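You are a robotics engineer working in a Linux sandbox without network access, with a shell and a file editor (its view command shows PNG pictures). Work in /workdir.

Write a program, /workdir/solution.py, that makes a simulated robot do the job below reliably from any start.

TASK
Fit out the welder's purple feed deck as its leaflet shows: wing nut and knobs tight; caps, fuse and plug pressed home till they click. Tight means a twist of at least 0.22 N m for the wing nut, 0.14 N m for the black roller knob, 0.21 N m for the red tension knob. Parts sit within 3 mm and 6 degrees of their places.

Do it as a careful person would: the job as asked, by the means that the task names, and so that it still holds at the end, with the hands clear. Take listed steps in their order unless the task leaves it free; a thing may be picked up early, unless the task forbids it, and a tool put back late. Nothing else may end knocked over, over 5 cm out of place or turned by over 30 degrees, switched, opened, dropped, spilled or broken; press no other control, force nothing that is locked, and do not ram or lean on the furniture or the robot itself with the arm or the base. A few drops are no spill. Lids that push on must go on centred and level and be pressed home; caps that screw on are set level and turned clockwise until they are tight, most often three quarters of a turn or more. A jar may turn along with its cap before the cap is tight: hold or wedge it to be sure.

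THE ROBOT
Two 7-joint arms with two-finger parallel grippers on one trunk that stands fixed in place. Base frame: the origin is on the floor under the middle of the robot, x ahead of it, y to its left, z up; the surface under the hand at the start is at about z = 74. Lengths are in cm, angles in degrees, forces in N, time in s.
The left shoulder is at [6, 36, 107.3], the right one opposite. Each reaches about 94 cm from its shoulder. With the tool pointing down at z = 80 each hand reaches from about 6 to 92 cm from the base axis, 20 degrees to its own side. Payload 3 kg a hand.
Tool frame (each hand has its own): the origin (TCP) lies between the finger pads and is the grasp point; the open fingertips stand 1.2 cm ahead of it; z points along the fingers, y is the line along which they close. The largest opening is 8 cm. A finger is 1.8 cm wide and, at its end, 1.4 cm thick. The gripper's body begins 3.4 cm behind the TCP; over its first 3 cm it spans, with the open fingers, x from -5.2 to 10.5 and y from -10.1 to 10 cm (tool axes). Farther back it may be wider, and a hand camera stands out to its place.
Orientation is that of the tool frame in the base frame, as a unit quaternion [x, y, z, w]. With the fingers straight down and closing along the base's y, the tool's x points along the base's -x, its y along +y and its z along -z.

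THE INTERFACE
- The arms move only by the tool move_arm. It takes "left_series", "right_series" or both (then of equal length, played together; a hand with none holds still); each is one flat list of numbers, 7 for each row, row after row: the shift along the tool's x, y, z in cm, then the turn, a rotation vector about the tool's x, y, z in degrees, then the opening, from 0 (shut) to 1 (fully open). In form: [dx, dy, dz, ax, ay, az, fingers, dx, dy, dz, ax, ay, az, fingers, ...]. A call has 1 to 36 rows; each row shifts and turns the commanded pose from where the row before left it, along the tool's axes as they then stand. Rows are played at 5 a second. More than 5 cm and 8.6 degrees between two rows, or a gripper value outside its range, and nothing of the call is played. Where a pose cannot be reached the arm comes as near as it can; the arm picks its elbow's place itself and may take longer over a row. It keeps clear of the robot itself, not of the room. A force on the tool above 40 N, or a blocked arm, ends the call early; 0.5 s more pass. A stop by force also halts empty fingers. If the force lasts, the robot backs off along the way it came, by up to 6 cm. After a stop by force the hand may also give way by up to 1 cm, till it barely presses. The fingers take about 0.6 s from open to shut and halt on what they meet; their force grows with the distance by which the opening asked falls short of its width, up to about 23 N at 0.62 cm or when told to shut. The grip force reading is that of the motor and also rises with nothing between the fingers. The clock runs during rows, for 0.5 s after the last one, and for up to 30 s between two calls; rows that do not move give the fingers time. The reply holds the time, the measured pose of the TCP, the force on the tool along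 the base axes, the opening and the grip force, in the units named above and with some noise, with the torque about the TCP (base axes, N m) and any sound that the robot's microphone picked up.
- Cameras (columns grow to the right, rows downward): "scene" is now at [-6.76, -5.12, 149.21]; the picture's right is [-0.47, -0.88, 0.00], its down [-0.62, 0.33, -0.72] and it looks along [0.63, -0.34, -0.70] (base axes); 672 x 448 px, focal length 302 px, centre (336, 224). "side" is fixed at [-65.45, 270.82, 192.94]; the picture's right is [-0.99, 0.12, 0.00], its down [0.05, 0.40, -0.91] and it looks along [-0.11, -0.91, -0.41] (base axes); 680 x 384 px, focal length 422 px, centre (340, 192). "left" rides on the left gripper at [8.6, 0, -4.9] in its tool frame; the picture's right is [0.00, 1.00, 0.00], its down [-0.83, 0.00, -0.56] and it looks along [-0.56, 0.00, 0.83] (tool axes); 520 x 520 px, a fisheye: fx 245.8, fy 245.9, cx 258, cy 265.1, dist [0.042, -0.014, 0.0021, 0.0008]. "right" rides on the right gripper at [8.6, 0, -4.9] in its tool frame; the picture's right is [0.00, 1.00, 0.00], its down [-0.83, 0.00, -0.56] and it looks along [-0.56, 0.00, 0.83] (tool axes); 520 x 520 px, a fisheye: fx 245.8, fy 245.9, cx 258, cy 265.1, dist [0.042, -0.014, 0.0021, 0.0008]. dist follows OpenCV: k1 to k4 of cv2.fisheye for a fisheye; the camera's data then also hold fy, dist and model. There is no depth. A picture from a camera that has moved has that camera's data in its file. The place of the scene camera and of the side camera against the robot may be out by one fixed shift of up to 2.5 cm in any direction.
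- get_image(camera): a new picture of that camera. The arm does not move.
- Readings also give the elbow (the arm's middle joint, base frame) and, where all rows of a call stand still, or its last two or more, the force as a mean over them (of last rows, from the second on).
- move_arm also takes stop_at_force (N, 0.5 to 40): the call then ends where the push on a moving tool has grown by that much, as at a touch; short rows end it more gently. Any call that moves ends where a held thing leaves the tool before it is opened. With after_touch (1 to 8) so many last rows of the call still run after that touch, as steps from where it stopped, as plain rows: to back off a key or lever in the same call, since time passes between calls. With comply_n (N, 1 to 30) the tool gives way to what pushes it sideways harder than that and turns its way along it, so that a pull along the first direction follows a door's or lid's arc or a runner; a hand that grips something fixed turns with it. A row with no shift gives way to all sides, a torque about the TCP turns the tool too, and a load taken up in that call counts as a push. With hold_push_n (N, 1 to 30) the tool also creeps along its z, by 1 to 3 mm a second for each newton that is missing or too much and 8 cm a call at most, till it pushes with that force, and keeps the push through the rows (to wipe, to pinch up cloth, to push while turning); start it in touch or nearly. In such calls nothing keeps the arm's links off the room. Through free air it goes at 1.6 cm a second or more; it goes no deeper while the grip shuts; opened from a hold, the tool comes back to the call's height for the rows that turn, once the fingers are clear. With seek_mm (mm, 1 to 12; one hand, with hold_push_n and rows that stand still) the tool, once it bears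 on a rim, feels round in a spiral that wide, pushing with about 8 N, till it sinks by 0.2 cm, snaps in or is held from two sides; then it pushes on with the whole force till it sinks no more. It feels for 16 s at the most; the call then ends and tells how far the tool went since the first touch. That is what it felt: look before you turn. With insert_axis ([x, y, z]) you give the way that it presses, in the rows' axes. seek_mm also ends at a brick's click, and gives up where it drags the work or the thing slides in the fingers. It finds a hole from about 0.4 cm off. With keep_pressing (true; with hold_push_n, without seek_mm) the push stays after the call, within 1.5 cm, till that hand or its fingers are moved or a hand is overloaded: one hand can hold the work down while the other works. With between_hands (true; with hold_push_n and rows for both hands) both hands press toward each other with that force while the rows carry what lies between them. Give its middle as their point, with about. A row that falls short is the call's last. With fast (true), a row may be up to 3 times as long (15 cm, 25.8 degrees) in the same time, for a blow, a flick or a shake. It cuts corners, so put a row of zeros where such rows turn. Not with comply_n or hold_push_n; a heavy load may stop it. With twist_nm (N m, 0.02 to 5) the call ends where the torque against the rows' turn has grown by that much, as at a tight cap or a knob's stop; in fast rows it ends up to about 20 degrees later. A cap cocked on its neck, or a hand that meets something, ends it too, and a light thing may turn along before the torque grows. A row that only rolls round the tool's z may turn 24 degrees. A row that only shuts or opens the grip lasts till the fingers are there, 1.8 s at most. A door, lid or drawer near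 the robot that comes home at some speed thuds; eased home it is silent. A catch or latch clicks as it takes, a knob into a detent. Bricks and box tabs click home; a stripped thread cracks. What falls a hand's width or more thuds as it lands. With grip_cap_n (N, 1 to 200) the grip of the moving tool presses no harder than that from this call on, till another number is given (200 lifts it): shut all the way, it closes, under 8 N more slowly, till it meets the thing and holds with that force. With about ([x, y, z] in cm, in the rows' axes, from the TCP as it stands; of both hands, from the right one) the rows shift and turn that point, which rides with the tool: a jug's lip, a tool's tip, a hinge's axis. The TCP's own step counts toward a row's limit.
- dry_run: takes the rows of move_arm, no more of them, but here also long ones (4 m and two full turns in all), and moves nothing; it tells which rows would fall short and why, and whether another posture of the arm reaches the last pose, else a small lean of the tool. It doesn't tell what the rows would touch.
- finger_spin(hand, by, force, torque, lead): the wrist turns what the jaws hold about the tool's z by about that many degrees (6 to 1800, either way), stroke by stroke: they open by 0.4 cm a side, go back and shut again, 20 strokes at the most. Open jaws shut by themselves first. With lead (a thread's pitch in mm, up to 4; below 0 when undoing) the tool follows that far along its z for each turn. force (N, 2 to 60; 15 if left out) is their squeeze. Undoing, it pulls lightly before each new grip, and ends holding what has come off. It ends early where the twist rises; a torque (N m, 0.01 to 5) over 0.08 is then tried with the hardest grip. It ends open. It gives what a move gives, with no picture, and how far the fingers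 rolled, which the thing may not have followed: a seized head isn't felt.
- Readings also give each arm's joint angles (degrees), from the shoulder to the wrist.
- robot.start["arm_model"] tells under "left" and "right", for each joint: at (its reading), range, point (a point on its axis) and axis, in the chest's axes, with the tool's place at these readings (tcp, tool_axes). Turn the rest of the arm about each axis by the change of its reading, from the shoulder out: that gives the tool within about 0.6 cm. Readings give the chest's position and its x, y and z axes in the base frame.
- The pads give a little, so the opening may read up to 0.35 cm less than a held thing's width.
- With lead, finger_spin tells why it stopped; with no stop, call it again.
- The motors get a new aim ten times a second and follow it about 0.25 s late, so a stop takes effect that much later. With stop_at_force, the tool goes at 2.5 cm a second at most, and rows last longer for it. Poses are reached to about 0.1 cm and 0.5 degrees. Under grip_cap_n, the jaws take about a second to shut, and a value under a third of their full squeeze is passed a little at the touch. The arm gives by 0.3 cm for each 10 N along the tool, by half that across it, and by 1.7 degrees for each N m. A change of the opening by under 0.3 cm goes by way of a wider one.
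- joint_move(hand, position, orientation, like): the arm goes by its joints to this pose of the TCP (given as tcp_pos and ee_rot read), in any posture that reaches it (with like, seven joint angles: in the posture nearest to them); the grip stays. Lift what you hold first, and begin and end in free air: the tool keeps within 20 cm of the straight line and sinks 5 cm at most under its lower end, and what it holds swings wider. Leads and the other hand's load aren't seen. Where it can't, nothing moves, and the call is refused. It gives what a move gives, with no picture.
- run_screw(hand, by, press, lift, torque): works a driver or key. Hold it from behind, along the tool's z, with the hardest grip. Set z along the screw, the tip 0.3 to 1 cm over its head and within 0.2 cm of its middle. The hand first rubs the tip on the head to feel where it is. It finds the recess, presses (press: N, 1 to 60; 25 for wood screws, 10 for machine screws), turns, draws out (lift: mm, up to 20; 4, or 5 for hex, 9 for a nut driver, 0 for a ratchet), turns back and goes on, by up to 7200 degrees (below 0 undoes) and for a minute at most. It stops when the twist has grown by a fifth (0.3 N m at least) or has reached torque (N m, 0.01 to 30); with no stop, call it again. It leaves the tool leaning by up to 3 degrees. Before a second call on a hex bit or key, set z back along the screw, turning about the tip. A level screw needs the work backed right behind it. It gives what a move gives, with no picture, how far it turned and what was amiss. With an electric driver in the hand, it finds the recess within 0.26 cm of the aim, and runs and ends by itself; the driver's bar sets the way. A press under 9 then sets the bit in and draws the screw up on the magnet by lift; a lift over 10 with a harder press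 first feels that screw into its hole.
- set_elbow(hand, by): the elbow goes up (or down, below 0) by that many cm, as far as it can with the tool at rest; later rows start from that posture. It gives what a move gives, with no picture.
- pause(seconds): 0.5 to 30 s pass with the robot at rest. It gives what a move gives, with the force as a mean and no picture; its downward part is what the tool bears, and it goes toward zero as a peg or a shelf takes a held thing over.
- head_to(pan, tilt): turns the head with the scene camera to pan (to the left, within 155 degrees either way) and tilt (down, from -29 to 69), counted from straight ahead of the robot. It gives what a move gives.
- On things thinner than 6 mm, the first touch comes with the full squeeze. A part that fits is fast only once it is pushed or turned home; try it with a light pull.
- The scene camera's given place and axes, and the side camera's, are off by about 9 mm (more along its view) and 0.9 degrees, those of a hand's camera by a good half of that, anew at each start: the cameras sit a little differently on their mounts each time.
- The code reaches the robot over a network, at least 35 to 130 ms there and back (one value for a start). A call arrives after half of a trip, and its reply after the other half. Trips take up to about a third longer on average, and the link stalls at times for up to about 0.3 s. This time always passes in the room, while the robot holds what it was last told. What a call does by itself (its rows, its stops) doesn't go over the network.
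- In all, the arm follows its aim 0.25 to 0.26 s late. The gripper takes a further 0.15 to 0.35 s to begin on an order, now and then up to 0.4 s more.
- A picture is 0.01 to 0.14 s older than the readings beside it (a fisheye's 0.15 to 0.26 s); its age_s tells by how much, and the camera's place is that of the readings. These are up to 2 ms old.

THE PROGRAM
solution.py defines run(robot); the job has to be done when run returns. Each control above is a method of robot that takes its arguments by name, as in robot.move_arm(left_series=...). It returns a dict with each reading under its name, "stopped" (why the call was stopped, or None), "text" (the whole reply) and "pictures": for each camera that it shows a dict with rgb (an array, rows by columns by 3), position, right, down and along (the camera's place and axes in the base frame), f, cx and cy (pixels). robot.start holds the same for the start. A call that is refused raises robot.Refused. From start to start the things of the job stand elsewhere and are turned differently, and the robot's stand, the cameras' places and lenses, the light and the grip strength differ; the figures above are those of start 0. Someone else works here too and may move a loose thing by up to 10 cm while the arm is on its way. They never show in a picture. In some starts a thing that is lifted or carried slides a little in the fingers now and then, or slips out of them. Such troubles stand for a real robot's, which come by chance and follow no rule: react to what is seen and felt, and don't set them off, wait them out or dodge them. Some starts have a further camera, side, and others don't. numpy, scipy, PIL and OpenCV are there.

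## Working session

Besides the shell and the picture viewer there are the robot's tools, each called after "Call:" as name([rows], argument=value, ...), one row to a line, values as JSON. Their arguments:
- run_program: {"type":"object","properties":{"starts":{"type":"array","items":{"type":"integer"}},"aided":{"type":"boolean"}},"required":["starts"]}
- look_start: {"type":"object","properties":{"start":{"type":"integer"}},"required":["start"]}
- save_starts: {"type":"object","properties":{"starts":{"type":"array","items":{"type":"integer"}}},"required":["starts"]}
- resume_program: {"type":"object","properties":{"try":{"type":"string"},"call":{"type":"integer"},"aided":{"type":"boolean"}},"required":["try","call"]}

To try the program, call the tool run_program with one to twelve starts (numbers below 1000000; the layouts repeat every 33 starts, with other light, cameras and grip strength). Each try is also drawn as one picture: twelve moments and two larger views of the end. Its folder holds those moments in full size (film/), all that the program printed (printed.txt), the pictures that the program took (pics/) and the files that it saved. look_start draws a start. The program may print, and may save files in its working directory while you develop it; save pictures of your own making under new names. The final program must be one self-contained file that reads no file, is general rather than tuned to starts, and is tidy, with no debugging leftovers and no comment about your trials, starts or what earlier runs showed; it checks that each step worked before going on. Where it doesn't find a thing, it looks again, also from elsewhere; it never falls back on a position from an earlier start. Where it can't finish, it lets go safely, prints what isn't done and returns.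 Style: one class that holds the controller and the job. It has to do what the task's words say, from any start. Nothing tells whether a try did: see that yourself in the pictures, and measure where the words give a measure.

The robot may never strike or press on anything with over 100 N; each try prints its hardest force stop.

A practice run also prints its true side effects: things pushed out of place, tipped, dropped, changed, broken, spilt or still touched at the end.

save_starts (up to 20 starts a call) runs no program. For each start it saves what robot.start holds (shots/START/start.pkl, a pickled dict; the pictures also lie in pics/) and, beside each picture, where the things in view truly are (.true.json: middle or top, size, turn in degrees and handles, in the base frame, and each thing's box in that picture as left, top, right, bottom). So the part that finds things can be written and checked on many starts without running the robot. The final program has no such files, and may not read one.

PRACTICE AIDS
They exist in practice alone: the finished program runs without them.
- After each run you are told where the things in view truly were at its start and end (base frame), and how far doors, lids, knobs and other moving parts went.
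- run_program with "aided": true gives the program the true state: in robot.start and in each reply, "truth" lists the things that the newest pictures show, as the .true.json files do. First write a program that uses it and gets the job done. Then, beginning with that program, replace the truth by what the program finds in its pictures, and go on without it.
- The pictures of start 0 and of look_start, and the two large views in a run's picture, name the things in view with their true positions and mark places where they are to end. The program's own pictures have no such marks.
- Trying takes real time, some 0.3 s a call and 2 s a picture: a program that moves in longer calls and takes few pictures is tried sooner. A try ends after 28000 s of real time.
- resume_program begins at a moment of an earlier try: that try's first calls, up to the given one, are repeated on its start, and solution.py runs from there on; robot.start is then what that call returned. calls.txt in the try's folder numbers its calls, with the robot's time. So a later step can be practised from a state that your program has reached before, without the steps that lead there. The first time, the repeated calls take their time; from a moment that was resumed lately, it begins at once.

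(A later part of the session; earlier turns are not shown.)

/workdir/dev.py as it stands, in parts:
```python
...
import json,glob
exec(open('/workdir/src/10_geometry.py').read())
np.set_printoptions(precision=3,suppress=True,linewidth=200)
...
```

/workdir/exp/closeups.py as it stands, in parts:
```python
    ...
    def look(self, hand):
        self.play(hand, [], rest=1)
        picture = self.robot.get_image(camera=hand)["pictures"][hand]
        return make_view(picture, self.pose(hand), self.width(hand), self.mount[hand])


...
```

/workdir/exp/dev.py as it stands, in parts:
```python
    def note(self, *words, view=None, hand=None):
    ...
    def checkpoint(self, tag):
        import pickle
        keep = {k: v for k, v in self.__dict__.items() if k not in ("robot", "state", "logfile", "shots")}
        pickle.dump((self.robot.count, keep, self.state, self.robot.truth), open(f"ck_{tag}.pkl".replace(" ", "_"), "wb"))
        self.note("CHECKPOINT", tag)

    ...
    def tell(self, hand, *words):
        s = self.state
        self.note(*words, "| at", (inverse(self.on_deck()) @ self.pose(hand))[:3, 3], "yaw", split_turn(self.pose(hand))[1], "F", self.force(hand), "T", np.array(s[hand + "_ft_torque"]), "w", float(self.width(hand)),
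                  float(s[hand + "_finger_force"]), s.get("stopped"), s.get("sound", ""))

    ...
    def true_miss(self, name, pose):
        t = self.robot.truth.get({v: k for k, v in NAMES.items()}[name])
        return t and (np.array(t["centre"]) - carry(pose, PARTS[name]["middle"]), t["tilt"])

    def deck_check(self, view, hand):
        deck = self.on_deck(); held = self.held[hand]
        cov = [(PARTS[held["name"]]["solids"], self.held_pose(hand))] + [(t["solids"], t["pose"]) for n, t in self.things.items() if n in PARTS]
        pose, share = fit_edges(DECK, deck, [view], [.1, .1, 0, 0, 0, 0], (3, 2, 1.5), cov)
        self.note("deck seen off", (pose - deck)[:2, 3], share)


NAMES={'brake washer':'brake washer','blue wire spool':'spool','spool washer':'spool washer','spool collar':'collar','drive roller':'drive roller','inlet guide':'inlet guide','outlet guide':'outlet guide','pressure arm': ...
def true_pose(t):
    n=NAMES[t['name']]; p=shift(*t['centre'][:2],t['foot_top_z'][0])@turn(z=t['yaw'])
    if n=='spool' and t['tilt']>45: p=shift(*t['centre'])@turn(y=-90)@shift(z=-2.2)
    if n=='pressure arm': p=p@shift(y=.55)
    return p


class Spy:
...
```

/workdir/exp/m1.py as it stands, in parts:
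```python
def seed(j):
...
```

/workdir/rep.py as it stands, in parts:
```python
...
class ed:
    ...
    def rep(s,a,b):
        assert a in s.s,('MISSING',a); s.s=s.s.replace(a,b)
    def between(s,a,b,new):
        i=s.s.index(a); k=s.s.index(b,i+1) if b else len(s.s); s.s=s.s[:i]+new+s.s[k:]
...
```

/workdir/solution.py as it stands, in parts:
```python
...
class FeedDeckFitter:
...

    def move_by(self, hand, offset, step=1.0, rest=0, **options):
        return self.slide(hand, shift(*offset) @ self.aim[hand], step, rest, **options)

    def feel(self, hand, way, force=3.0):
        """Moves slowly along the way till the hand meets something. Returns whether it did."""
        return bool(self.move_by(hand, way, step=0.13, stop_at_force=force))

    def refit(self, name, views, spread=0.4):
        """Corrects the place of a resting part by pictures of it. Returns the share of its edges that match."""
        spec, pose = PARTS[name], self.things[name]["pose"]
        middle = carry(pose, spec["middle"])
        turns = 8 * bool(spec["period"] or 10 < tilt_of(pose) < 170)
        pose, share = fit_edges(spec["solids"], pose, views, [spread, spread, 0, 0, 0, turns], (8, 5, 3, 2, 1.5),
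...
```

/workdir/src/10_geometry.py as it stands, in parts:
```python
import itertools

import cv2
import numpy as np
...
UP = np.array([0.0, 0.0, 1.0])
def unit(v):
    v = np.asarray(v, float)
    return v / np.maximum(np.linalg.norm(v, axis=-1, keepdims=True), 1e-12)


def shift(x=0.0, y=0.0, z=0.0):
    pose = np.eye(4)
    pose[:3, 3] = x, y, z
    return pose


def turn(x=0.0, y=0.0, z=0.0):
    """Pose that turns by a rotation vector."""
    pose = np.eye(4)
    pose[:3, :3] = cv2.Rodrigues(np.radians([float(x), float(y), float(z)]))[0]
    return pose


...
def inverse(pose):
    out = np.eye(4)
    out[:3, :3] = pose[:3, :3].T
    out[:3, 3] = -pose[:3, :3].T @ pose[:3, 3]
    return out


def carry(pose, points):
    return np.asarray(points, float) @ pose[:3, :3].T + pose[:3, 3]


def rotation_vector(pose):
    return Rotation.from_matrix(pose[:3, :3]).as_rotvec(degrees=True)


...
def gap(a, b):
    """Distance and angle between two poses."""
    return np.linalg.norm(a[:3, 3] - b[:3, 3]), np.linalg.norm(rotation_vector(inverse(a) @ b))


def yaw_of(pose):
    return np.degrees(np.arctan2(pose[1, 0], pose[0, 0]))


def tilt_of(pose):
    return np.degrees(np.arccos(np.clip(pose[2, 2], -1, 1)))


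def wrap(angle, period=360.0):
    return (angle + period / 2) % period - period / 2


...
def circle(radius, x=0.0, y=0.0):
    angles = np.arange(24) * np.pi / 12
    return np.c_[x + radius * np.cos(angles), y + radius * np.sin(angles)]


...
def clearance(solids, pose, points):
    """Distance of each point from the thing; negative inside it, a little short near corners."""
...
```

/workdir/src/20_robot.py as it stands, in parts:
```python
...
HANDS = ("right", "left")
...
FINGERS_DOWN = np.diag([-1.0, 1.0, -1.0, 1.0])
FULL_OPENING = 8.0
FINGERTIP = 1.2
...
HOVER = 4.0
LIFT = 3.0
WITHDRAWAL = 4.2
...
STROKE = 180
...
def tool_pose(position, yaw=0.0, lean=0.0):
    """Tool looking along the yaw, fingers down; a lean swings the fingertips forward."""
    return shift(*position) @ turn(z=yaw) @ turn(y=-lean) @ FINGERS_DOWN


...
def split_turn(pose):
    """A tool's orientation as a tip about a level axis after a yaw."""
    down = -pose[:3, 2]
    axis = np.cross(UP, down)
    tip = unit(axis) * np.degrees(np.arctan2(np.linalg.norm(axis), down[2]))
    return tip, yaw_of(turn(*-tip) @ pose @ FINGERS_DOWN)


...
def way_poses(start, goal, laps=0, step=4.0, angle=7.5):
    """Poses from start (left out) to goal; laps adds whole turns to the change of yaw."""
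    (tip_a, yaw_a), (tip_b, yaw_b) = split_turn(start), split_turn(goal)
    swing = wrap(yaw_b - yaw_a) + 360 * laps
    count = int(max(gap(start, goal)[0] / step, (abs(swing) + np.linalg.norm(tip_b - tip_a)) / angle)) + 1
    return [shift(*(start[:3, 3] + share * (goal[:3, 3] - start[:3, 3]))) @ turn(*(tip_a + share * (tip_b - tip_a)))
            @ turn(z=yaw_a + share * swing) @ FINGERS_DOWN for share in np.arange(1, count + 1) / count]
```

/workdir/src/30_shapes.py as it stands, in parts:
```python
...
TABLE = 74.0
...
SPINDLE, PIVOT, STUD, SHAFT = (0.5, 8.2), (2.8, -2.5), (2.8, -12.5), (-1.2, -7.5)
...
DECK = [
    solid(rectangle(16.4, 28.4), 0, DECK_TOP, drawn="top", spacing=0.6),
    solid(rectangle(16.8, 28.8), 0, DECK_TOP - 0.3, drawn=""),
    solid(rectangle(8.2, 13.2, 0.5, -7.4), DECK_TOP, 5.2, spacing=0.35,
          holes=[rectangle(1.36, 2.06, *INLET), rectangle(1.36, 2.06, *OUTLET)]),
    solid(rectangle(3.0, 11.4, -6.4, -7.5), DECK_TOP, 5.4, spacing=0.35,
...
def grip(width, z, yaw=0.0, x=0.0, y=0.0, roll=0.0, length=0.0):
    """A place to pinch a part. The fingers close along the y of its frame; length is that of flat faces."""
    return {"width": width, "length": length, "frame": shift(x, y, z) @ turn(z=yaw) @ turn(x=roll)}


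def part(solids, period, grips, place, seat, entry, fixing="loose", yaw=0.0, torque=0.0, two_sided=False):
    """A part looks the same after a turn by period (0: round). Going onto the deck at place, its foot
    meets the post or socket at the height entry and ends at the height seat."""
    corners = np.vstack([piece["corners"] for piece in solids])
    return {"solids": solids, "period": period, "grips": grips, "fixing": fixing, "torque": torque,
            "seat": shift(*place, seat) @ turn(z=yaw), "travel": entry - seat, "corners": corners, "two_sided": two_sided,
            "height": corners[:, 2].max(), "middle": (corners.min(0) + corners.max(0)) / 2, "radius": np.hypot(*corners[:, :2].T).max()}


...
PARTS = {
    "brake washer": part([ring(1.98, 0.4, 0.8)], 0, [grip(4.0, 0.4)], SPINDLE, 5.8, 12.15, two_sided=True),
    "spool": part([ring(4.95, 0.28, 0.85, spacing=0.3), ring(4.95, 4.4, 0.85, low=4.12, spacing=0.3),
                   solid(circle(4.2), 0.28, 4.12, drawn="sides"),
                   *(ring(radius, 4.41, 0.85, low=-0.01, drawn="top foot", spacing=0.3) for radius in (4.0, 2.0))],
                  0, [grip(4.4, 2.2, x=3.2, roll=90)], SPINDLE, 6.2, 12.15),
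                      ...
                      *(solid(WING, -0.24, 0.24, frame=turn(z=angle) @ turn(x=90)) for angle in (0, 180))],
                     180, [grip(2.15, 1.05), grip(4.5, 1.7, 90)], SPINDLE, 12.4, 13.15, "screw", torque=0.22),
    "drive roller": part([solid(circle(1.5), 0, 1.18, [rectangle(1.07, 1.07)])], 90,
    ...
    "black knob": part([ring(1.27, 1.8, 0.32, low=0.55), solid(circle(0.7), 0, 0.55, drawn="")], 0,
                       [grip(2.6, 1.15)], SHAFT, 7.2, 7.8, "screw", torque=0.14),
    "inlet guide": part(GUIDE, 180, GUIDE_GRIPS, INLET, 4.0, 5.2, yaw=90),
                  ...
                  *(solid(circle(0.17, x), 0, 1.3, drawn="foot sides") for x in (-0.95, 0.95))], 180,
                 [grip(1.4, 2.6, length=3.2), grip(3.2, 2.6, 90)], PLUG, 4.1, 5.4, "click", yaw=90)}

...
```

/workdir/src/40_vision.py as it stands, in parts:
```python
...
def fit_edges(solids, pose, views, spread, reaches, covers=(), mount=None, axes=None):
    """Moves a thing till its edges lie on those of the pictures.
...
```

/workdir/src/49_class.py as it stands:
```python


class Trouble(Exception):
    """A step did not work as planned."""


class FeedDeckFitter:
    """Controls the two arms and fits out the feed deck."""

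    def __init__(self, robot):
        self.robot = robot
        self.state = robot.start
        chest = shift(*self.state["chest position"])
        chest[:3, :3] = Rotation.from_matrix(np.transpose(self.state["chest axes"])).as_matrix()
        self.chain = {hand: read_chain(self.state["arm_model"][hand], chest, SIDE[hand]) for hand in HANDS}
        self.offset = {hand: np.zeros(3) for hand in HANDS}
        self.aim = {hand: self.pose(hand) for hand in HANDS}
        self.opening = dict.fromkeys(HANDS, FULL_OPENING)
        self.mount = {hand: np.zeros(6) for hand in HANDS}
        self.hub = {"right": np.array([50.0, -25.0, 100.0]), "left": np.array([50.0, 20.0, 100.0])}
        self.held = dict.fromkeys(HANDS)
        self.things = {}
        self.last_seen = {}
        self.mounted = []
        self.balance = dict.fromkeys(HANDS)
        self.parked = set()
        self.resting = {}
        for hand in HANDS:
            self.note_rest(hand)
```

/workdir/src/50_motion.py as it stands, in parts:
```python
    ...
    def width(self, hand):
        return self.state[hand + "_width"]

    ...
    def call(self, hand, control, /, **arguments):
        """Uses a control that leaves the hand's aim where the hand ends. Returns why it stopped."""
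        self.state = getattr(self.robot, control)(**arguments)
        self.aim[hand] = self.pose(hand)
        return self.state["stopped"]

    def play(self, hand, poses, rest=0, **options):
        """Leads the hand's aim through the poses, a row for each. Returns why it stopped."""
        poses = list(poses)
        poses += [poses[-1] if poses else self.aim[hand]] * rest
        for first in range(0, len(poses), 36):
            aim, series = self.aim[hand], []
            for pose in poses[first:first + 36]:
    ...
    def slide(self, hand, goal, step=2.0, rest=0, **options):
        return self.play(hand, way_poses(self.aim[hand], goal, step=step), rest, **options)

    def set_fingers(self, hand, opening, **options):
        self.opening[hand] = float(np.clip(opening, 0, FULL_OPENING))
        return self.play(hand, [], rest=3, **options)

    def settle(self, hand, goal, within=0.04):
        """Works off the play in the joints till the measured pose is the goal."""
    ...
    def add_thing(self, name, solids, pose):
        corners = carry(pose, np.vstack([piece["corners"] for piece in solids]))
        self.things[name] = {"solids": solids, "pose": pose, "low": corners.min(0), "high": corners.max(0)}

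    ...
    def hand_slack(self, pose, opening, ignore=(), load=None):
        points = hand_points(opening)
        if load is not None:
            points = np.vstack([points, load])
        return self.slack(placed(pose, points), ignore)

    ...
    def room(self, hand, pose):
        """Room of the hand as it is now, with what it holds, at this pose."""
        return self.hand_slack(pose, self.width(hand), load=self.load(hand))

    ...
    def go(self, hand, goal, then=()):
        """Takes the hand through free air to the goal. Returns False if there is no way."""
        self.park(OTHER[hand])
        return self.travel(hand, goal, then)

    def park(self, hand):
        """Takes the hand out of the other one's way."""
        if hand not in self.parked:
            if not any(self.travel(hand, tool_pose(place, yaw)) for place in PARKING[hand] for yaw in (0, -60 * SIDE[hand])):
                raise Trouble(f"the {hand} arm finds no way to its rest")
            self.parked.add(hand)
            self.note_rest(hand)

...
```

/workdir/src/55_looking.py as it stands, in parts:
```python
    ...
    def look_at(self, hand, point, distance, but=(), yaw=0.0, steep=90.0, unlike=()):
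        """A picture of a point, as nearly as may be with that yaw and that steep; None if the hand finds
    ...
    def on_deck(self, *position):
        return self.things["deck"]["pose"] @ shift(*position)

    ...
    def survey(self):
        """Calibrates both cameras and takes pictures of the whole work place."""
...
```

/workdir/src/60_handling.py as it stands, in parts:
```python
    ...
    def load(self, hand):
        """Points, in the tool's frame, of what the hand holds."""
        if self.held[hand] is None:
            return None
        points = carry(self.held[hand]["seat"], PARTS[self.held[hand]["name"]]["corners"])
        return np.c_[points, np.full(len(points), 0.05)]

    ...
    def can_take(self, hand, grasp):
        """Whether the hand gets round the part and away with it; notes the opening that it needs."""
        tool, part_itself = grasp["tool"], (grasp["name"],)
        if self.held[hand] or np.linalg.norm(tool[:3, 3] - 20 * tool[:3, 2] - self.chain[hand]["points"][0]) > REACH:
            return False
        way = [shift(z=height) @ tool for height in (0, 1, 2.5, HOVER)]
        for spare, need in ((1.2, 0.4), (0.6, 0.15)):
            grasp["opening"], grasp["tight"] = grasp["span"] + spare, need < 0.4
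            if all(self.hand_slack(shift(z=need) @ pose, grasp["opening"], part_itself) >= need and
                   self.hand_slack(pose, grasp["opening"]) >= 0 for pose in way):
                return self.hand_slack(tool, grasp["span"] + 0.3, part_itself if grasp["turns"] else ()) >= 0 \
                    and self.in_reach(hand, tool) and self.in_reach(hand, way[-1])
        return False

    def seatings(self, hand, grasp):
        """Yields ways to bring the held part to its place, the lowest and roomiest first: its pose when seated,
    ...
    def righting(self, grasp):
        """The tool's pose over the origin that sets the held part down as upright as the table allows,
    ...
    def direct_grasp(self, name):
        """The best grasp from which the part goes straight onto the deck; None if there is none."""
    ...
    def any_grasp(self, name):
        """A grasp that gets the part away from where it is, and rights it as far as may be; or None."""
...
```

```bash
cd /workdir && cat > src/65_fitting.py <<'E'

    # ---- Taking and setting down ----

    def held_pose(self, hand):
        return self.pose(hand) @ self.held[hand]["seat"]

    def refit(self, name, views, spread=0.4):
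        """Corrects the place of a resting part by pictures of it. Returns the share of its edges that match."""
        spec, pose = PARTS[name], self.things[name]["pose"]
        middle = carry(pose, spec["middle"])
        turns = 8 * bool(spec["period"] or 10 < tilt_of(pose) < 170)
        pose, share = fit_edges(spec["solids"], pose, views, [spread, spread, 0, 0, 0, turns], (8, 5, 3, 2, 1.5),
                                self.covers(middle, but=(name,)), axes=shift(*middle))
        self.note("refit", name, (inverse(self.on_deck()) @ pose)[:3, 3], "moved", gap(pose, self.things[name]["pose"])[0], "yaw", yaw_of(pose), "share", share, "miss", self.true_miss(name, pose))  #dev
        self.add_thing(name, spec["solids"], pose)
        return share

    def take(self, grasp):
        """Picks a part up, after a close look at it."""
        hand, name = grasp["hand"], grasp["name"]
        expected = self.things[name]["pose"]
        self.note("TAKE", name, hand, "lean", grasp["lean"], "yaw", split_turn(grasp["tool"])[1], "opening", grasp["opening"], "turns", grasp["turns"])  #dev
        self.set_fingers(hand, grasp["opening"])
        if not self.go(hand, shift(z=HOVER) @ grasp["tool"], [grasp["tool"]]):
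            self.spurned.append(grasp["tool"])
            raise Trouble(f"the {hand} hand finds no way to the {name}")
        if self.refit(name, [self.look(hand)]) < 0.45:
            self.lose(name)
            raise Trouble(f"the {name} is not where it was")
        tool = self.things[name]["pose"] @ inverse(expected) @ grasp["tool"]
        if self.hand_slack(tool, grasp["opening"]) < -0.1:
            raise Trouble(f"the {name} has to be taken in another way")
        self.settle(hand, shift(z=HOVER) @ tool, within=0.08)
        if self.move_by(hand, -HOVER * UP, step=0.25, stop_at_force=4):
            self.tell(hand, "blocked")  #dev
            self.spurned.append(grasp["tool"])
            self.lose(name)
            raise Trouble(f"the fingers met something on their way round the {name}")
        self.settle(hand, tool, within=0.06)
        missed = (inverse(self.pose(hand)) @ tool)[:3, 3] * [1, 0, 1]
        self.set_fingers(hand, 0.0)
        self.tell(hand, "shut", missed)  #dev
        self.lose(name)
        if self.width(hand) < 0.3 or abs(self.width(hand) + 0.1 - grasp["width"]) > (1.5 if grasp["turns"] else 0.3):
            self.set_fingers(hand, grasp["opening"])
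            raise Trouble(f"the fingers did not close on the {name}")
        seat = shift(*missed) @ grasp["seat"]
        self.held[hand] = held = dict(grasp, seat=seat, seen=seat, width=self.width(hand) + 0.1)
        held["seen"] = self.seen_in_hand(hand, self.look(hand), [0.3 if grasp["turns"] else 0.05, 0.05, 0.05, 0, 0, 0])
        if gap(held["seen"], seat)[0] > 0.12:
            held["seat"] = held["seen"]
        self.move_by(hand, LIFT * UP)

    def seen_in_hand(self, hand, view, spread):
        """The held part's pose in the tool's frame that fits the picture. The spread counts along level axes,
        y being the line of the fingers; for a hand that lies on its side, along its own."""
        held, axes = self.held[hand], view["tool"]
        if abs(axes[2, 1]) < 0.7:
            axes = shift(*axes[:3, 3]) @ turn(z=np.degrees(np.arctan2(-axes[0, 1], axes[1, 1])))
        pose, share = fit_edges(PARTS[held["name"]]["solids"], view["tool"] @ held["seen"], [view], spread,
                                (10, 6, 4, 3, 2, 1.5), axes=axes)
        seen = inverse(view["tool"]) @ pose
        self.note("hold", held["name"], "moved", seen[:3, 3] - held["seen"][:3, 3], rotation_vector(seen @ inverse(held["seen"])), "share", share, "true-held", self.true_miss(held["name"], view["tool"] @ held["seat"]))  #dev
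        return seen if share > 0.35 else held["seen"]

    def check_hold(self, hand, view):
        """Notes how the part has slid in the fingers since it was last seen there."""
        held = self.held[hand]
        if held["name"] == "spool":
            held["seat"] = held["seen"] = self.seen_in_hand(hand, view, [0.3, 0.1, 0.3, 1, 0, 1])
            return
        seen = self.seen_in_hand(hand, view, [0.01, 0.01, 0.4, 0.2, 0.7, 2 * bool(PARTS[held["name"]]["period"])])
        slid, turned = gap(seen, held["seen"])
        if slid > 0.07 or turned > 2 or held["name"] == "pressure arm":
            held["seat"], held["seen"] = seen @ inverse(held["seen"]) @ held["seat"], seen

    def let_go(self, hand, pose):
        """Opens the fingers, notes the part as resting at the pose, and takes the hand away from it."""
        name, level = self.held[hand]["name"], abs(self.aim[hand][2, 2]) < 0.3
        self.held[hand] = None
        self.add_thing(name, PARTS[name]["solids"], pose)
        self.set_fingers(hand, FULL_OPENING if level else max(self.width(hand) + 0.6, PARTS[name]["clear"]))
        if level:
            for pose in way_poses(self.aim[hand], self.aim[hand] @ shift(z=-WITHDRAWAL), step=0.3):
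                self.play(hand, [pose], rest=2)
        self.move_by(hand, (HOVER + 2 * level) * UP, step=0.7)

    def lose(self, name):
        self.last_seen[name] = carry(self.things.pop(name)["pose"], PARTS[name]["middle"])

    def set_down(self, hand):
        """Puts the held part on a roomy spot in front of the deck, as upright as it will go."""
        held = self.held[hand]
        name, (tool, tilt) = held["name"], self.righting(held)
        self.note("SET DOWN", name, "tilt", tilt)  #dev
        here = self.pose(hand)[:3, 3]

        def cost(spot):
            near = [clearance(thing["solids"], thing["pose"], spot[None] + UP)[0]
                    for other, thing in self.things.items() if other != "table"]
            return 0.05 * np.linalg.norm(spot - here) - min(*near, 9.0 + PARTS[name]["radius"])

        spots = [self.on_deck(x, y)[:3, 3] for x in range(-28, -12, 3) for y in range(-27, 28, 3)]
        for spot, yaw in itertools.product(sorted(spots, key=cost)[:30], (0, 45, -45, 90, -90, 135, -135, 180)):
            goal = shift(*spot) @ turn(z=yaw) @ tool
            if self.hand_slack(goal, held["width"] + 1, ("table",), self.load(hand)) > 0.8 \
                    and self.go(hand, shift(z=HOVER) @ goal, [goal]):
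                break
        else:
            raise Trouble(f"there is no spot to set the {name} down")
        self.check_hold(hand, self.look(hand))
        above = carry(self.held_pose(hand), PARTS[name]["corners"])[:, 2].min() - TABLE
        self.move_by(hand, (0.6 - above) * UP, step=0.5)
        self.feel(hand, -1.2 * UP, force=3)
        self.let_go(hand, self.held_pose(hand))
        self.lose(name)
E
cat > src/70_mounting.py <<'E'

    # ---- Putting a part on the deck ----

    def track_deck(self, hand, view):
        """Follows the deck, which stands loose, if the picture has it elsewhere. Returns its displacement."""
        deck, held = self.on_deck(), self.held[hand]
        covers = self.covers(deck[:3, 3], but=("deck",), reach=18)
        if held is not None:
            covers.append((PARTS[held["name"]]["solids"], view["tool"] @ held["seen"]))
        pose, share = fit_edges(DECK, deck, [view], [0.3, 0.3, 0, 0, 0, 1], (8, 5, 3, 2, 1.5), covers)
        self.note("deck seen off", (pose - deck)[:2, 3], yaw_of(pose) - yaw_of(deck), share)  #dev
        if share < 0.5 or gap(pose, deck)[0] + 0.15 * gap(pose, deck)[1] < 0.1:
            return np.eye(4)
        moved = pose @ inverse(deck)
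        for name in ("deck", *self.mounted):
            self.add_thing(name, self.things[name]["solids"], moved @ self.things[name]["pose"])
        return moved

    def insert(self, hand):
        """Brings the held part onto its post or into its socket. Returns the pose that it has when it is home."""
        held = self.held[hand]
        name, spec = held["name"], PARTS[held["name"]]
        screwed, entry = spec["fixing"] == "screw", spec["travel"] + 0.35

        def tool_at(height):
            return shift(z=height) @ seating["target"] @ inverse(held["seat"])

        def height():
            return self.pose(hand)[2, 3] - tool_at(0)[2, 3]

        def on_rim():
            bottom = seating["short"] - 0.1 if seating["short"] else -0.5
            touched = self.feel(hand, (bottom - height()) * UP, force=4 if screwed else 7)
            self.tell(hand, "down", touched, "height", height(), "of", spec["travel"])  #dev
            return touched and height() > spec["travel"] + (0.3 if screwed else -0.25)

        for seating in itertools.islice(self.seatings(hand, held), 8):
            stroke = [tool_at(0) @ turn(z=angle) for angle in range(0, STROKE + 1, 15) if screwed]
            if self.go(hand, tool_at(spec["travel"] + 1.5 + 1.5 * (name == "spool")), [tool_at(seating["short"]), *stroke]):
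                break
        else:
            raise Trouble(f"the {hand} hand finds no way to the place of the {name}")
        self.note("seating", seating["short"], split_turn(seating["tool"])[1])  #dev
        view = self.look(hand)
        self.check_hold(hand, view)
        seating["target"] = self.track_deck(hand, view) @ seating["target"]
        self.slide(hand, tool_at(entry), step=0.5)
        for x, y in ((0, 0), *circle(0.13)[::4], *circle(0.26)[1::2]):
            self.settle(hand, shift(x, y) @ tool_at(entry), within=0.03)
            self.tell(hand, "over", (inverse(seating["target"]) @ self.held_pose(hand))[:3, 3])  #dev
            if not on_rim():
                return seating["target"]
            if seating["short"] <= 1 and not screwed and not (x or y):
                self.play(hand, [], rest=5, hold_push_n=2, seek_mm=2.5, insert_axis=(-self.aim[hand][2, :3]).tolist())
                self.tell(hand, "SEEK", "height", height(), (inverse(seating["target"]) @ self.held_pose(hand))[:3, 3])  #dev
                if height() < spec["travel"] - 0.25:
                    self.move_by(hand, max(0.0, seating["short"] - height()) * UP)
                    return seating["target"]
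            self.move_by(hand, (entry - height()) * UP)
        raise Trouble(f"the {name} does not go onto its place")

    def roll(self, hand, angle, step=15.0, rest=0, **options):
        """Turns the hand about its fingers, clockwise seen from above."""
        count = int(abs(angle) / step - 1e-3) + 1
        return self.play(hand, [self.aim[hand] @ turn(z=angle * (row + 1) / count) for row in range(count)], rest, **options)

    def catch_thread(self, hand, start):
        """Gives the held nut or knob its first half turn, and tries with a light pull whether the thread has it."""
        for x, y in ((0, 0), (0, 0), *circle(0.1)[::6]):
            if self.pose(hand)[2, 3] > start[2, 3] + 0.15:
                self.roll(hand, -STROKE, step=20)
                self.settle(hand, shift(x, y, 0.35) @ start, within=0.03)
                self.feel(hand, -0.9 * UP, force=4)
            self.roll(hand, STROKE, step=12, hold_push_n=4)
            self.tell(hand, "first stroke")  #dev
            self.move_by(hand, 0.45 * UP, step=0.15, rest=2)
            self.tell(hand, "pull")  #dev
            if self.force(hand)[2] < -3:
                self.move_by(hand, -0.3 * UP)
                return
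        raise Trouble(f"the thread does not take the {self.held[hand]['name']}")

    def screw(self, hand, target):
        """Runs the held nut or knob down its thread by half turns, and tightens it."""
        held = self.held[hand]
        name, spec = held["name"], PARTS[held["name"]]
        seated = shift(*target[:2, 3], (target @ inverse(held["seat"]))[2, 3]) @ turn(z=split_turn(self.pose(hand))[1]) @ FINGERS_DOWN

        def turned():
            return wrap(split_turn(seated)[1] - split_turn(self.aim[hand])[1] - STROKE / 2) + STROKE / 2

        self.catch_thread(hand, self.pose(hand))
        self.held[hand] = None
        self.add_thing(name, spec["solids"], target)
        twist, firm = 0.0, []
        for stroke in range(1, 20):
            self.set_fingers(hand, max(held["width"] + 0.7, spec["clear"]))
            self.aim[hand] = self.pose(hand)
            self.roll(hand, -turned(), step=23)
            self.settle(hand, shift(z=max(0.0, spec["travel"] - stroke * spec["pitch"] * STROKE / 360)) @ seated, within=0.07)
            self.set_fingers(hand, 0.0)
            self.tell(hand, "regrip", stroke)  #dev
            if self.width(hand) < 0.5 * held["width"]:
                self.lose(name)
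                raise Trouble(f"the {name} has come off its thread")
            while turned() < STROKE - 2:
                if twist > 0.07 or self.roll(hand, STROKE - turned(), twist_nm=0.12):
                    self.roll(hand, 4, rest=2)
                    twist = self.state[hand + "_ft_torque"][2]
                    self.tell(hand, "  twist", turned())  #dev
                    if firm or twist > 1.25 * spec["torque"]:
                        firm.append(twist)
                    if twist > 1.7 * spec["torque"] or len(firm) > 12 and sorted(firm)[-3] > 1.25 * spec["torque"]:
                        self.held[hand] = held
                        return
            self.tell(hand, "stroke", stroke)  #dev
        self.held[hand] = held
        raise Trouble(f"the {name} does not get tight")

    def press(self, hand, name):
        """Presses a part that sits on its place home with the shut fingertips."""
        spec = PARTS[name]
        top = carry(self.things[name]["pose"], [0, 0, spec["height"] + FINGERTIP])
        above = spec["travel"] + 0.3
        tools = [tool_pose(top, split_turn(self.aim[hand])[1] + yaw) for yaw in (0, 90, -90, 45, -45, 135, -135, 180)]
        self.set_fingers(hand, 0.0)
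        if not any(self.hand_slack(tool, 0, (name,)) > 0.15 and self.go(hand, shift(z=above + 1) @ tool, [tool]) for tool in tools):
            raise Trouble(f"the {hand} hand finds no way to press the {name}")
        self.settle(hand, shift(*top + above * UP - self.aim[hand][:3, 3]) @ self.aim[hand], within=0.1)
        for force in (20, 30):
            self.feel(hand, (top[2] - self.pose(hand)[2, 3] - 0.04 * force - 0.3) * UP, force)
            proud = self.pose(hand)[2, 3] - top[2]
            self.tell(hand, "press", proud, self.heard)  #dev
            if self.heard and proud < 0.25:
                break
        self.move_by(hand, HOVER * UP)
        if abs(proud) > (0.25 if self.heard else 0.1):
            raise Trouble(f"the {name} does not click home")
E
cat > src/80_job.py <<'E'

    # ---- The job ----

    def fetch(self, name):
        """Gets the part into a hand from which it can go onto the deck. Returns that hand."""
        for _ in range(5):
            if name not in self.things:
                self.search(name)
            grasp = self.direct_grasp(name)
            if grasp is not None:
                self.take(grasp)
                return grasp["hand"]
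            grasp = self.any_grasp(name)
            if grasp is None:
                raise Trouble(f"no hand gets round the {name}")
            self.take(grasp)
            self.set_down(grasp["hand"])
        raise Trouble(f"the {name} cannot be brought upright")

    def fit(self, name):
        spec = PARTS[name]
        hand = self.fetch(name)
        self.heard.clear()
        target = self.insert(hand)
        if spec["fixing"] == "screw":
            self.screw(hand, target)
        self.let_go(hand, target)
        if spec["fixing"] == "click":
            self.press(hand, name)
        self.inspect(hand, name)
        self.mounted.append(name)

    def free_hands(self):
        """After a trouble: takes the hands up and away from things, and empties them."""
        for hand in HANDS:
            for _ in range(3):
                if self.room(hand, self.aim[hand]) < 1.5:
                    self.move_by(hand, 2 * UP, stop_at_force=10)
            if self.held[hand] is not None:
                self.set_down(hand)

    def run(self):
        for name in PARTS:
            if name in self.mounted:  #dev
                continue  #dev
            for attempt in range(8):
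                try:
                    if attempt:
                        self.free_hands()
                    self.fit(name)
                    self.checkpoint(name)  #dev
                    break
                except Trouble as trouble:
                    self.note("TROUBLE", trouble)  #dev
                    print(trouble)
            else:
                return
        for hand in HANDS:
            self.park(hand)
E
cat > exp/aid.py <<'E'

    def inspect(self, hand, name):
        self.look(hand); self.note("DONE", name, self.true_miss(name, self.things[name]["pose"]))

    def search(self, name):
        self.checkpoint("lost " + name + str(self.robot.count))
        hand = "right"; views = []
        self.set_fingers(hand, 8)
        point = np.r_[self.last_seen[name][:2], TABLE + 1]
        for k in range(3):
            v = self.look_at(hand, point, 22, steep=75, unlike=views)
            if v: views.append(v)
        t = self.robot.truth[{v: k for k, v in NAMES.items()}[name]]
        self.note("SEARCH", name, "last", self.last_seen[name] - self.on_deck()[:3, 3], "is", np.array(t["centre"]) - self.on_deck()[:3, 3], t["tilt"], t["yaw"])
        if name == "spool" or not (t["tilt"] < 5 or PARTS[name]["two_sided"] and t["tilt"] > 175):
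            for k in range(3):
                v = self.look_at(hand, np.array(t["centre"], float), 16, steep=70, unlike=views[3:])
                if v: views.append(v)
            raise StopIteration
        self.add_thing(name, PARTS[name]["solids"], true_pose(t))
E
cat > exp/r6.py <<'E'

def run(robot):
    j=FeedDeckFitter(Spy(robot)); j.survey(); seed(j); j.checkpoint('surveyed')
    try: j.run()
    except StopIteration: print('stop')
E
cat > /tmp/e.py <<'E'
from rep import ed
with ed('src/30_shapes.py') as f:
    f.rep('[grip(2.15, 1.05), grip(4.5, 1.7, 90)], SPINDLE, 12.4, 13.15, "screw", torque=0.22)','[grip(1.66, 1.27), grip(4.5, 1.7, 90)], SPINDLE, 12.4, 13.15, "screw", torque=0.22, clear=5.6)')
    f.rep('"screw", torque=0.14)','"screw", torque=0.14, pitch=0.1)')
    f.rep('yaw=0.0, torque=0.0, two_sided=False)','yaw=0.0, torque=0.0, pitch=0.125, clear=0.0,\n         two_sided=False)')
    f.rep('"torque": torque,','"torque": torque, "pitch": pitch,\n            "clear": clear,')
    f.rep('PLUG, 4.1, 5.4','PLUG, 4.25, 5.55')
with ed('src/49_class.py') as f:
    f.rep('''        self.mounted = []
''','''        self.mounted = []
        self.spurned = []
        self.heard = []
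''')
    f.rep('''        self.aim[hand] = self.pose(hand)
        return self.state["stopped"]''','''        self.aim[hand] = self.pose(hand)
        if any(sound in self.state.get("heard", "") for sound in ("snap", "click")):
            self.heard.append(self.state["heard"])
        held = self.held[hand]
        if held is not None and (self.width(hand) < 0.4 * held["width"] or "left the tool" in (self.state["stopped"] or "")):
            self.last_seen[held["name"]] = carry(self.held_pose(hand), PARTS[held["name"]]["middle"])
            self.held[hand] = None
            raise Trouble(f"the {held['name']} slipped out of the fingers")
        return self.state["stopped"]''') if False else None
with ed('src/50_motion.py') as f:
    f.rep('''        self.aim[hand] = self.pose(hand)
        return self.state["stopped"]''','''        self.aim[hand] = self.pose(hand)
        self.heard += re.findall("heard: .*(?:snap|click)", self.state["text"])
        held = self.held[hand]
        if held is not None and (self.width(hand) < 0.4 * held["width"] or "left the tool" in (self.state["stopped"] or "")):
            self.last_seen[held["name"]] = carry(self.held_pose(hand), PARTS[held["name"]]["middle"])
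            self.held[hand] = None
            self.tell(hand, "DROP")  #dev
            raise Trouble(f"the {held['name']} slipped out of the fingers")
        return self.state["stopped"]''')
    f.rep('''    def set_fingers(self''','''    def move_by(self, hand, offset, step=1.0, rest=0, **options):
        start, along = self.aim[hand], unit(offset)
        stopped = self.slide(hand, shift(*offset) @ start, step, rest, **options)
        if "row's line" in (stopped or ""):
            self.aim[hand] = shift(*along * (along @ (self.pose(hand) - start)[:3, 3])) @ start
        return stopped

    def feel(self, hand, way, force):
        """Moves slowly along the way till the hand meets something. Returns whether it did."""
        return bool(self.move_by(hand, way, step=0.13, stop_at_force=force))

    def set_fingers(self''')
with ed('src/10_geometry.py') as f:
    f.rep('import itertools\n','import itertools\nimport re\n')
with ed('src/60_handling.py') as f:
    f.rep('''        way = [shift(z=height) @ tool for height in (0, 1, 2.5, HOVER)]''','''        if any(gap(tool, other)[0] < 0.6 and gap(tool, other)[1] < 14 for other in self.spurned):
            return False
        way = [shift(z=height) @ tool for height in (0, 1, 2.5, HOVER)]''')
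with ed('exp/dev.py') as f:
    f.rep('self.mounted = []','self.mounted = []; self.spurned = []; self.heard = []')
    f.between('    def deck_check','\nNAMES=','')
E
python3 /tmp/e.py && grep -n "def call" src/*.py && ./build.sh exp/aid.py exp/dev.py exp/m1.py exp/r6.py && echo ok
```

```text
src/50_motion.py:18:    def call(self, hand, control, /, **arguments):
ok
```

Call:
run_program(starts=[5,14,15,16,17,19], aided=true)

```text
start 5: the program ran to its end; ended at 1266 s after 800 calls; force stops 0; side effects: none; picture: runs/027_start5/film.png
truly, at the start (base frame, cm): brake washer middle [53.2, 8.5, 75.5], turned -90.0 degrees; blue wire spool middle [59.3, 4.5, 79.5], turned -90.0 degrees; spool washer middle [52.6, 0.6, 75.5], turned -88.0 degrees; spool collar middle [68.3, -1.7, 74.7], turned -123.0 degrees; drive roller middle [43.4, -16.1, 74.6], turned -126.0 degrees; inlet guide middle [32.6, -33.5, 75.6], turned -88.0 degrees; outlet guide middle [68.9, -55.3, 75.6], turned -64.0 degrees; pressure arm middle [65.3, -42.2, 75.3], turned -19.0 degrees; idler bearing middle [76.5, -47.3, 74.4], turned -135.0 degrees; wing nut middle [39.9, 8.6, 75.2], turned -148.0 degrees; black roller knob middle [38.9, -49.5, 74.9], turned 118.0 degrees; yellow bearing cap middle [45.2, -34.5, 74.6], turned -142.0 degrees; green pivot cap middle [40.0, -42.6, 74.6], turned 32.0 degrees; red tension knob middle [73.9, -34.1, 75.3], turned -177.0 degrees; orange fuse middle [87.0, -40.2, 75.3], turned 99.0 degrees; polarity plug middle [50.7, -48.2, 75.8], turned 58.0 degrees
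truly, at the end (base frame, cm): brake washer middle [60.2, -12.8, 80.0], turned -90.0 degrees; blue wire spool middle [60.2, -12.8, 82.4], turned 1.0 degrees; spool washer middle [60.2, -12.8, 84.8], turned -135.0 degrees; spool collar middle [60.2, -12.8, 85.7], turned -30.0 degrees; drive roller middle [58.5, -28.5, 80.6], turned -90.0 degrees; inlet guide middle [60.0, -24.6, 79.6], turned -90.0 degrees; outlet guide middle [60.0, -32.4, 79.6], turned 90.0 degrees; pressure arm middle [62.0, -28.5, 80.5], turned -90.0 degrees; wing nut middle [60.2, -12.8, 87.6], turned -18.0 degrees; black roller knob middle [58.5, -28.5, 82.1], turned -164.0 degrees; green pivot cap middle [62.5, -23.5, 80.9], turned 15.0 degrees; red tension knob middle [62.5, -33.5, 81.5], turned -67.0 degrees; orange fuse middle [53.3, -24.8, 79.3], turned 90.0 degrees; polarity plug middle [53.3, -31.4, 80.0], turned 90.0 degrees; stop pin middle [52.7, 31.0, 76.9], turned -90.0 degrees; stop pin middle [52.7, 25.8, 76.9], turned -90.0 degrees
the fingers met something on their way round the fuse

start 14: the program ran to its end; ended at 825 s after 465 calls; force stops 0; side effects: none; picture: runs/027_start14/film.png
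truly, at the start (base frame, cm): brake washer middle [53.2, 8.5, 75.5], turned -90.0 degrees; blue wire spool middle [59.3, 4.5, 79.5], turned -90.0 degrees; spool washer middle [52.8, 0.7, 75.5], turned -91.0 degrees; spool collar middle [75.1, 3.0, 74.7], turned -179.0 degrees; drive roller middle [73.8, -49.4, 74.6], turned 128.0 degrees; inlet guide middle [73.3, -55.3, 75.6], turned -126.0 degrees; outlet guide middle [61.7, -54.0, 75.6], turned -26.0 degrees; pressure arm middle [71.1, -41.1, 75.3], turned 177.0 degrees; idler bearing middle [79.7, -50.0, 74.4], turned 166.0 degrees; wing nut middle [72.3, 11.8, 75.2], turned -138.0 degrees; black roller knob middle [46.9, -21.1, 74.9], turned 170.0 degrees; yellow bearing cap middle [70.8, -23.0, 74.6], turned 78.0 degrees; green pivot cap middle [35.4, -32.4, 74.6], turned -140.0 degrees; red tension knob middle [51.9, -42.8, 75.3], turned -70.0 degrees; orange fuse middle [60.5, -49.6, 75.3], turned -55.0 degrees; polarity plug middle [59.7, -44.3, 75.8], turned 21.0 degrees
truly, at the end (base frame, cm): blue wire spool middle [60.2, -12.7, 82.4], turned 3.0 degrees; spool washer middle [60.2, -12.7, 84.8], turned -135.0 degrees; spool collar middle [60.2, -12.8, 85.7], turned -166.0 degrees; drive roller middle [58.5, -28.5, 80.6], turned 90.0 degrees; inlet guide middle [37.9, -48.2, 75.6], turned -180.0 degrees; outlet guide middle [61.7, -54.0, 75.6], turned -26.0 degrees; pressure arm middle [71.1, -41.1, 75.3], turned 177.0 degrees; idler bearing middle [79.7, -50.0, 74.4], turned 166.0 degrees; wing nut middle [60.2, -12.8, 87.6], turned -37.0 degrees; black roller knob middle [58.5, -28.5, 82.1], turned -88.0 degrees; yellow bearing cap middle [70.8, -23.0, 74.6], turned 78.0 degrees; green pivot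 cap middle [35.4, -32.4, 74.6], turned -140.0 degrees; red tension knob middle [51.9, -42.8, 75.3], turned -70.0 degrees; orange fuse middle [60.5, -49.6, 75.3], turned -55.0 degrees; polarity plug middle [59.7, -44.3, 75.8], turned 21.0 degrees; feed deck middle [59.7, -21.0, 80.6], turned -90.0 degrees
the drive roller is not where it was
the right arm was stopped on its way (stopped in row 9 (right hand): the arm was blocked; the commanded pose is now the measured one)
the right arm was stopped on its way (stopped in row 9 (right hand): the arm was blocked; the commanded pose is now the measured one)
the right arm was stopped on its way (stopped in row 9 (right hand): the arm was blocked; the commanded pose is now the measured one)
the right arm was stopped on its way (stopped in row 9 (right hand): the arm was blocked; the commanded pose is now the measured one)
the right arm was stopped on its way (stopped in row 9 (right hand): the arm was blocked; the commanded pose is now the measured one)
the right arm was stopped on its way (stopped in row 9 (right hand): the arm was blocked; the commanded pose is now the measured one)
the right arm was stopped on its way (stopped in row 9 (right hand): the arm was blocked; the commanded pose is now the measured one)
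the right arm was stopped on its way (stopped in row 9 (right hand): the arm was blocked; the commanded pose is now the measured one)

start 15: the program ran to its end; ended at 1695 s after 1224 calls; force stops 0; side effects: none; picture: runs/027_start15/film.png
truly, at the start (base frame, cm): brake washer middle [53.2, 8.5, 75.5], turned -90.0 degrees; blue wire spool middle [59.3, 4.5, 79.5], turned -90.0 degrees; spool washer middle [53.5, 1.0, 75.5], turned -95.0 degrees; spool collar middle [37.5, -11.2, 74.7], turned 57.0 degrees; drive roller middle [47.5, -15.6, 74.6], turned -57.0 degrees; inlet guide middle [43.0, -27.2, 75.6], turned 138.0 degrees; outlet guide middle [60.0, -54.7, 75.6], turned -152.0 degrees; pressure arm middle [55.2, -44.9, 75.3], turned -92.0 degrees; idler bearing middle [77.6, -33.7, 74.4], turned -67.0 degrees; wing nut middle [74.8, 0.2, 75.2], turned 6.0 degrees; black roller knob middle [67.1, -42.8, 74.9], turned -45.0 degrees; yellow bearing cap middle [73.4, -31.2, 74.6], turned 151.0 degrees; green pivot cap middle [68.4, -51.0, 74.6], turned 70.0 degrees; red tension knob middle [63.7, -49.2, 75.3], turned -81.0 degrees; orange fuse middle [80.8, -42.6, 75.3], turned -83.0 degrees; polarity plug middle [73.1, -46.1, 75.8], turned -128.0 degrees
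truly, at the end (base frame, cm): brake washer middle [60.2, -12.7, 80.0], turned -92.0 degrees; blue wire spool middle [60.1, -12.7, 82.4], turned -1.0 degrees; spool washer middle [60.2, -12.7, 84.8], turned -76.0 degrees; spool collar middle [60.2, -12.7, 85.7], turned 74.0 degrees; drive roller middle [58.1, -28.4, 80.6], turned -91.0 degrees; inlet guide middle [59.7, -24.5, 79.6], turned -92.0 degrees; outlet guide middle [59.6, -32.3, 79.6], turned 88.0 degrees; pressure arm middle [61.6, -28.5, 80.5], turned -91.0 degrees; wing nut middle [60.1, -12.7, 87.6], turned 167.0 degrees; black roller knob middle [58.2, -28.4, 82.1], turned 59.0 degrees; green pivot cap middle [62.3, -23.5, 80.9], turned 104.0 degrees; red tension knob middle [62.1, -33.5, 81.5], turned 35.0 degrees; orange fuse middle [53.0, -24.6, 79.3], turned 87.0 degrees; polarity plug middle [52.9, -31.2, 80.0], turned -91.0 degrees; stop pin middle [52.7, 31.0, 76.9], turned -90.0 degrees; stop pin middle [52.7, 25.8, 76.9], turned -90.0 degrees
the inlet guide does not go onto its place
the outlet guide does not go onto its place
the fingers met something on their way round the idler bearing

start 16: the program ran to its end; ended at 1314 s after 814 calls; force stops 0; side effects: none; picture: runs/027_start16/film.png
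truly, at the start (base frame, cm): brake washer middle [63.2, 8.5, 75.5], turned -90.0 degrees; blue wire spool middle [69.3, 4.5, 79.5], turned -90.0 degrees; spool washer middle [63.2, 1.0, 75.5], turned -90.0 degrees; spool collar middle [51.0, 1.2, 74.7], turned -77.0 degrees; drive roller middle [62.7, -45.0, 74.6], turned 27.0 degrees; inlet guide middle [69.2, -50.1, 75.6], turned -82.0 degrees; outlet guide middle [56.4, -45.1, 75.6], turned -113.0 degrees; pressure arm middle [43.2, -31.6, 75.3], turned -155.0 degrees; idler bearing middle [82.2, -7.9, 74.4], turned -122.0 degrees; wing nut middle [78.6, 1.7, 75.2], turned -98.0 degrees; black roller knob middle [80.7, -50.9, 74.9], turned -97.0 degrees; yellow bearing cap middle [82.9, -25.3, 74.6], turned 119.0 degrees; green pivot cap middle [84.5, -55.5, 74.6], turned 41.0 degrees; red tension knob middle [81.0, -42.9, 75.3], turned -149.0 degrees; orange fuse middle [90.1, -43.7, 75.3], turned -54.0 degrees; polarity plug middle [82.7, -36.8, 75.8], turned 168.0 degrees
truly, at the end (base frame, cm): blue wire spool middle [70.2, -12.7, 82.4], turned 4.0 degrees; spool washer middle [70.2, -12.8, 84.8], turned -135.0 degrees; spool collar middle [70.2, -12.8, 85.7], turned -60.0 degrees; drive roller middle [68.5, -28.5, 80.6], turned 0.0 degrees; inlet guide middle [70.0, -24.6, 79.6], turned 90.0 degrees; outlet guide middle [70.0, -32.4, 79.6], turned -89.0 degrees; pressure arm middle [72.0, -28.5, 80.5], turned -90.0 degrees; wing nut middle [70.2, -12.8, 87.6], turned -19.0 degrees; black roller knob middle [68.5, -28.5, 82.1], turned 59.0 degrees; green pivot cap middle [72.5, -23.5, 80.9], turned 150.0 degrees; red tension knob middle [72.5, -33.5, 81.5], turned -40.0 degrees; orange fuse middle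 [63.3, -24.8, 79.3], turned -89.0 degrees; polarity plug middle [63.3, -31.4, 80.0], turned 90.0 degrees; stop pin middle [62.7, 31.0, 76.9], turned -90.0 degrees; stop pin middle [62.7, 25.8, 76.9], turned -90.0 degrees

start 17: the program ran to its end; ended at 1292 s after 825 calls; force stops 0; side effects: none; picture: runs/027_start17/film.png
truly, at the start (base frame, cm): brake washer middle [58.2, 13.5, 75.5], turned -90.0 degrees; blue wire spool middle [64.3, 9.5, 79.5], turned -90.0 degrees; spool washer middle [58.2, 6.0, 75.5], turned -90.0 degrees; spool collar middle [82.5, -15.7, 74.7], turned 51.0 degrees; drive roller middle [78.1, -27.1, 74.6], turned 82.0 degrees; inlet guide middle [49.2, -17.5, 75.6], turned 153.0 degrees; outlet guide middle [48.1, -28.8, 75.6], turned -152.0 degrees; pressure arm middle [43.0, -24.0, 75.3], turned 0.0 degrees; idler bearing middle [48.5, -45.7, 74.4], turned -111.0 degrees; wing nut middle [51.8, -1.1, 75.2], turned 116.0 degrees; black roller knob middle [77.1, -41.1, 74.9], turned 32.0 degrees; yellow bearing cap middle [84.4, -41.5, 74.6], turned -154.0 degrees; green pivot cap middle [69.8, -51.5, 74.6], turned 40.0 degrees; red tension knob middle [83.2, -45.9, 75.3], turned 19.0 degrees; orange fuse middle [68.1, -45.9, 75.3], turned 64.0 degrees; polarity plug middle [70.6, -36.5, 75.8], turned -29.0 degrees
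truly, at the end (base frame, cm): blue wire spool middle [65.2, -7.8, 82.4], turned 2.0 degrees; spool washer middle [65.2, -7.9, 84.8], turned -16.0 degrees; spool collar middle [65.2, -7.9, 85.7], turned 60.0 degrees; drive roller middle [63.5, -23.5, 80.6], turned 91.0 degrees; inlet guide middle [65.0, -19.6, 79.6], turned -90.0 degrees; outlet guide middle [65.0, -27.4, 79.6], turned -89.0 degrees; pressure arm middle [67.0, -23.6, 80.5], turned -90.0 degrees; idler bearing middle [66.3, -23.5, 80.6], turned -60.0 degrees; wing nut middle [65.2, -7.8, 87.6], turned -20.0 degrees; black roller knob middle [63.5, -23.5, 82.1], turned 138.0 degrees; green pivot cap middle [67.5, -18.5, 80.9], turned 151.0 degrees; red tension knob middle [67.5, -28.5, 81.5], turned -176.0 degrees; orange fuse middle [58.3, -19.8, 79.3], turned -90.0 degrees; polarity plug middle [58.3, -26.4, 80.0], turned 90.0 degrees; stop pin middle [57.7, 36.0, 76.9], turned -90.0 degrees; stop pin middle [57.7, 30.8, 76.9], turned -90.0 degrees
the drive roller slipped out of the fingers

start 19: the program ran to its end; ended at 720 s after 362 calls; force stops 2, the hardest at 40 N; side effects: wf wing nut is still touched; picture: runs/027_start19/film.png
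truly, at the start (base frame, cm): brake washer middle [63.2, 13.5, 75.5], turned -90.0 degrees; blue wire spool middle [69.3, 9.5, 79.5], turned -90.0 degrees; spool washer middle [63.7, 5.6, 75.5], turned -90.0 degrees; spool collar middle [81.8, 3.5, 74.7], turned -167.0 degrees; drive roller middle [82.3, -20.3, 74.6], turned -63.0 degrees; inlet guide middle [55.8, -49.4, 75.6], turned -159.0 degrees; outlet guide middle [56.3, -16.0, 75.6], turned 60.0 degrees; pressure arm middle [70.3, -41.2, 75.3], turned -108.0 degrees; idler bearing middle [52.9, -25.1, 74.4], turned -114.0 degrees; wing nut middle [80.7, 10.1, 75.2], turned 164.0 degrees; black roller knob middle [80.5, -36.7, 74.9], turned 91.0 degrees; yellow bearing cap middle [56.6, -35.8, 74.6], turned -44.0 degrees; green pivot cap middle [84.4, -32.4, 74.6], turned -93.0 degrees; red tension knob middle [82.6, -26.8, 75.3], turned 149.0 degrees; orange fuse middle [88.3, -47.6, 75.3], turned -105.0 degrees; polarity plug middle [61.4, -36.6, 75.8], turned 140.0 degrees
truly, at the end (base frame, cm): blue wire spool middle [70.1, -7.7, 82.4], turned 8.0 degrees; spool washer middle [70.1, -7.8, 84.8], turned -149.0 degrees; spool collar middle [70.1, -7.7, 85.7], turned -165.0 degrees; drive roller middle [82.3, -20.3, 74.6], turned -63.0 degrees; inlet guide middle [55.8, -49.4, 75.6], turned -159.0 degrees; outlet guide middle [56.3, -16.0, 75.6], turned 60.0 degrees; pressure arm middle [70.3, -41.2, 75.3], turned -108.0 degrees; idler bearing middle [52.9, -25.1, 74.4], turned -114.0 degrees; wing nut middle [70.1, -7.7, 88.2], turned -108.0 degrees; black roller knob middle [80.5, -36.7, 74.9], turned 91.0 degrees; yellow bearing cap middle [56.6, -35.8, 74.6], turned -44.0 degrees; red tension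 knob middle [82.6, -26.8, 75.3], turned 149.0 degrees; orange fuse middle [88.3, -47.6, 75.3], turned -105.0 degrees; polarity plug middle [61.4, -36.6, 75.8], turned 140.0 degrees; feed deck middle [69.6, -15.9, 80.6], turned -90.0 degrees; feeder leaflet middle [98.2, -20.1, 87.3], turned -93.0 degrees
the wing nut does not get tight
there is no spot to set the wing nut down
there is no spot to set the wing nut down
there is no spot to set the wing nut down
there is no spot to set the wing nut down
there is no spot to set the wing nut down
there is no spot to set the wing nut down
there is no spot to set the wing nut down
```

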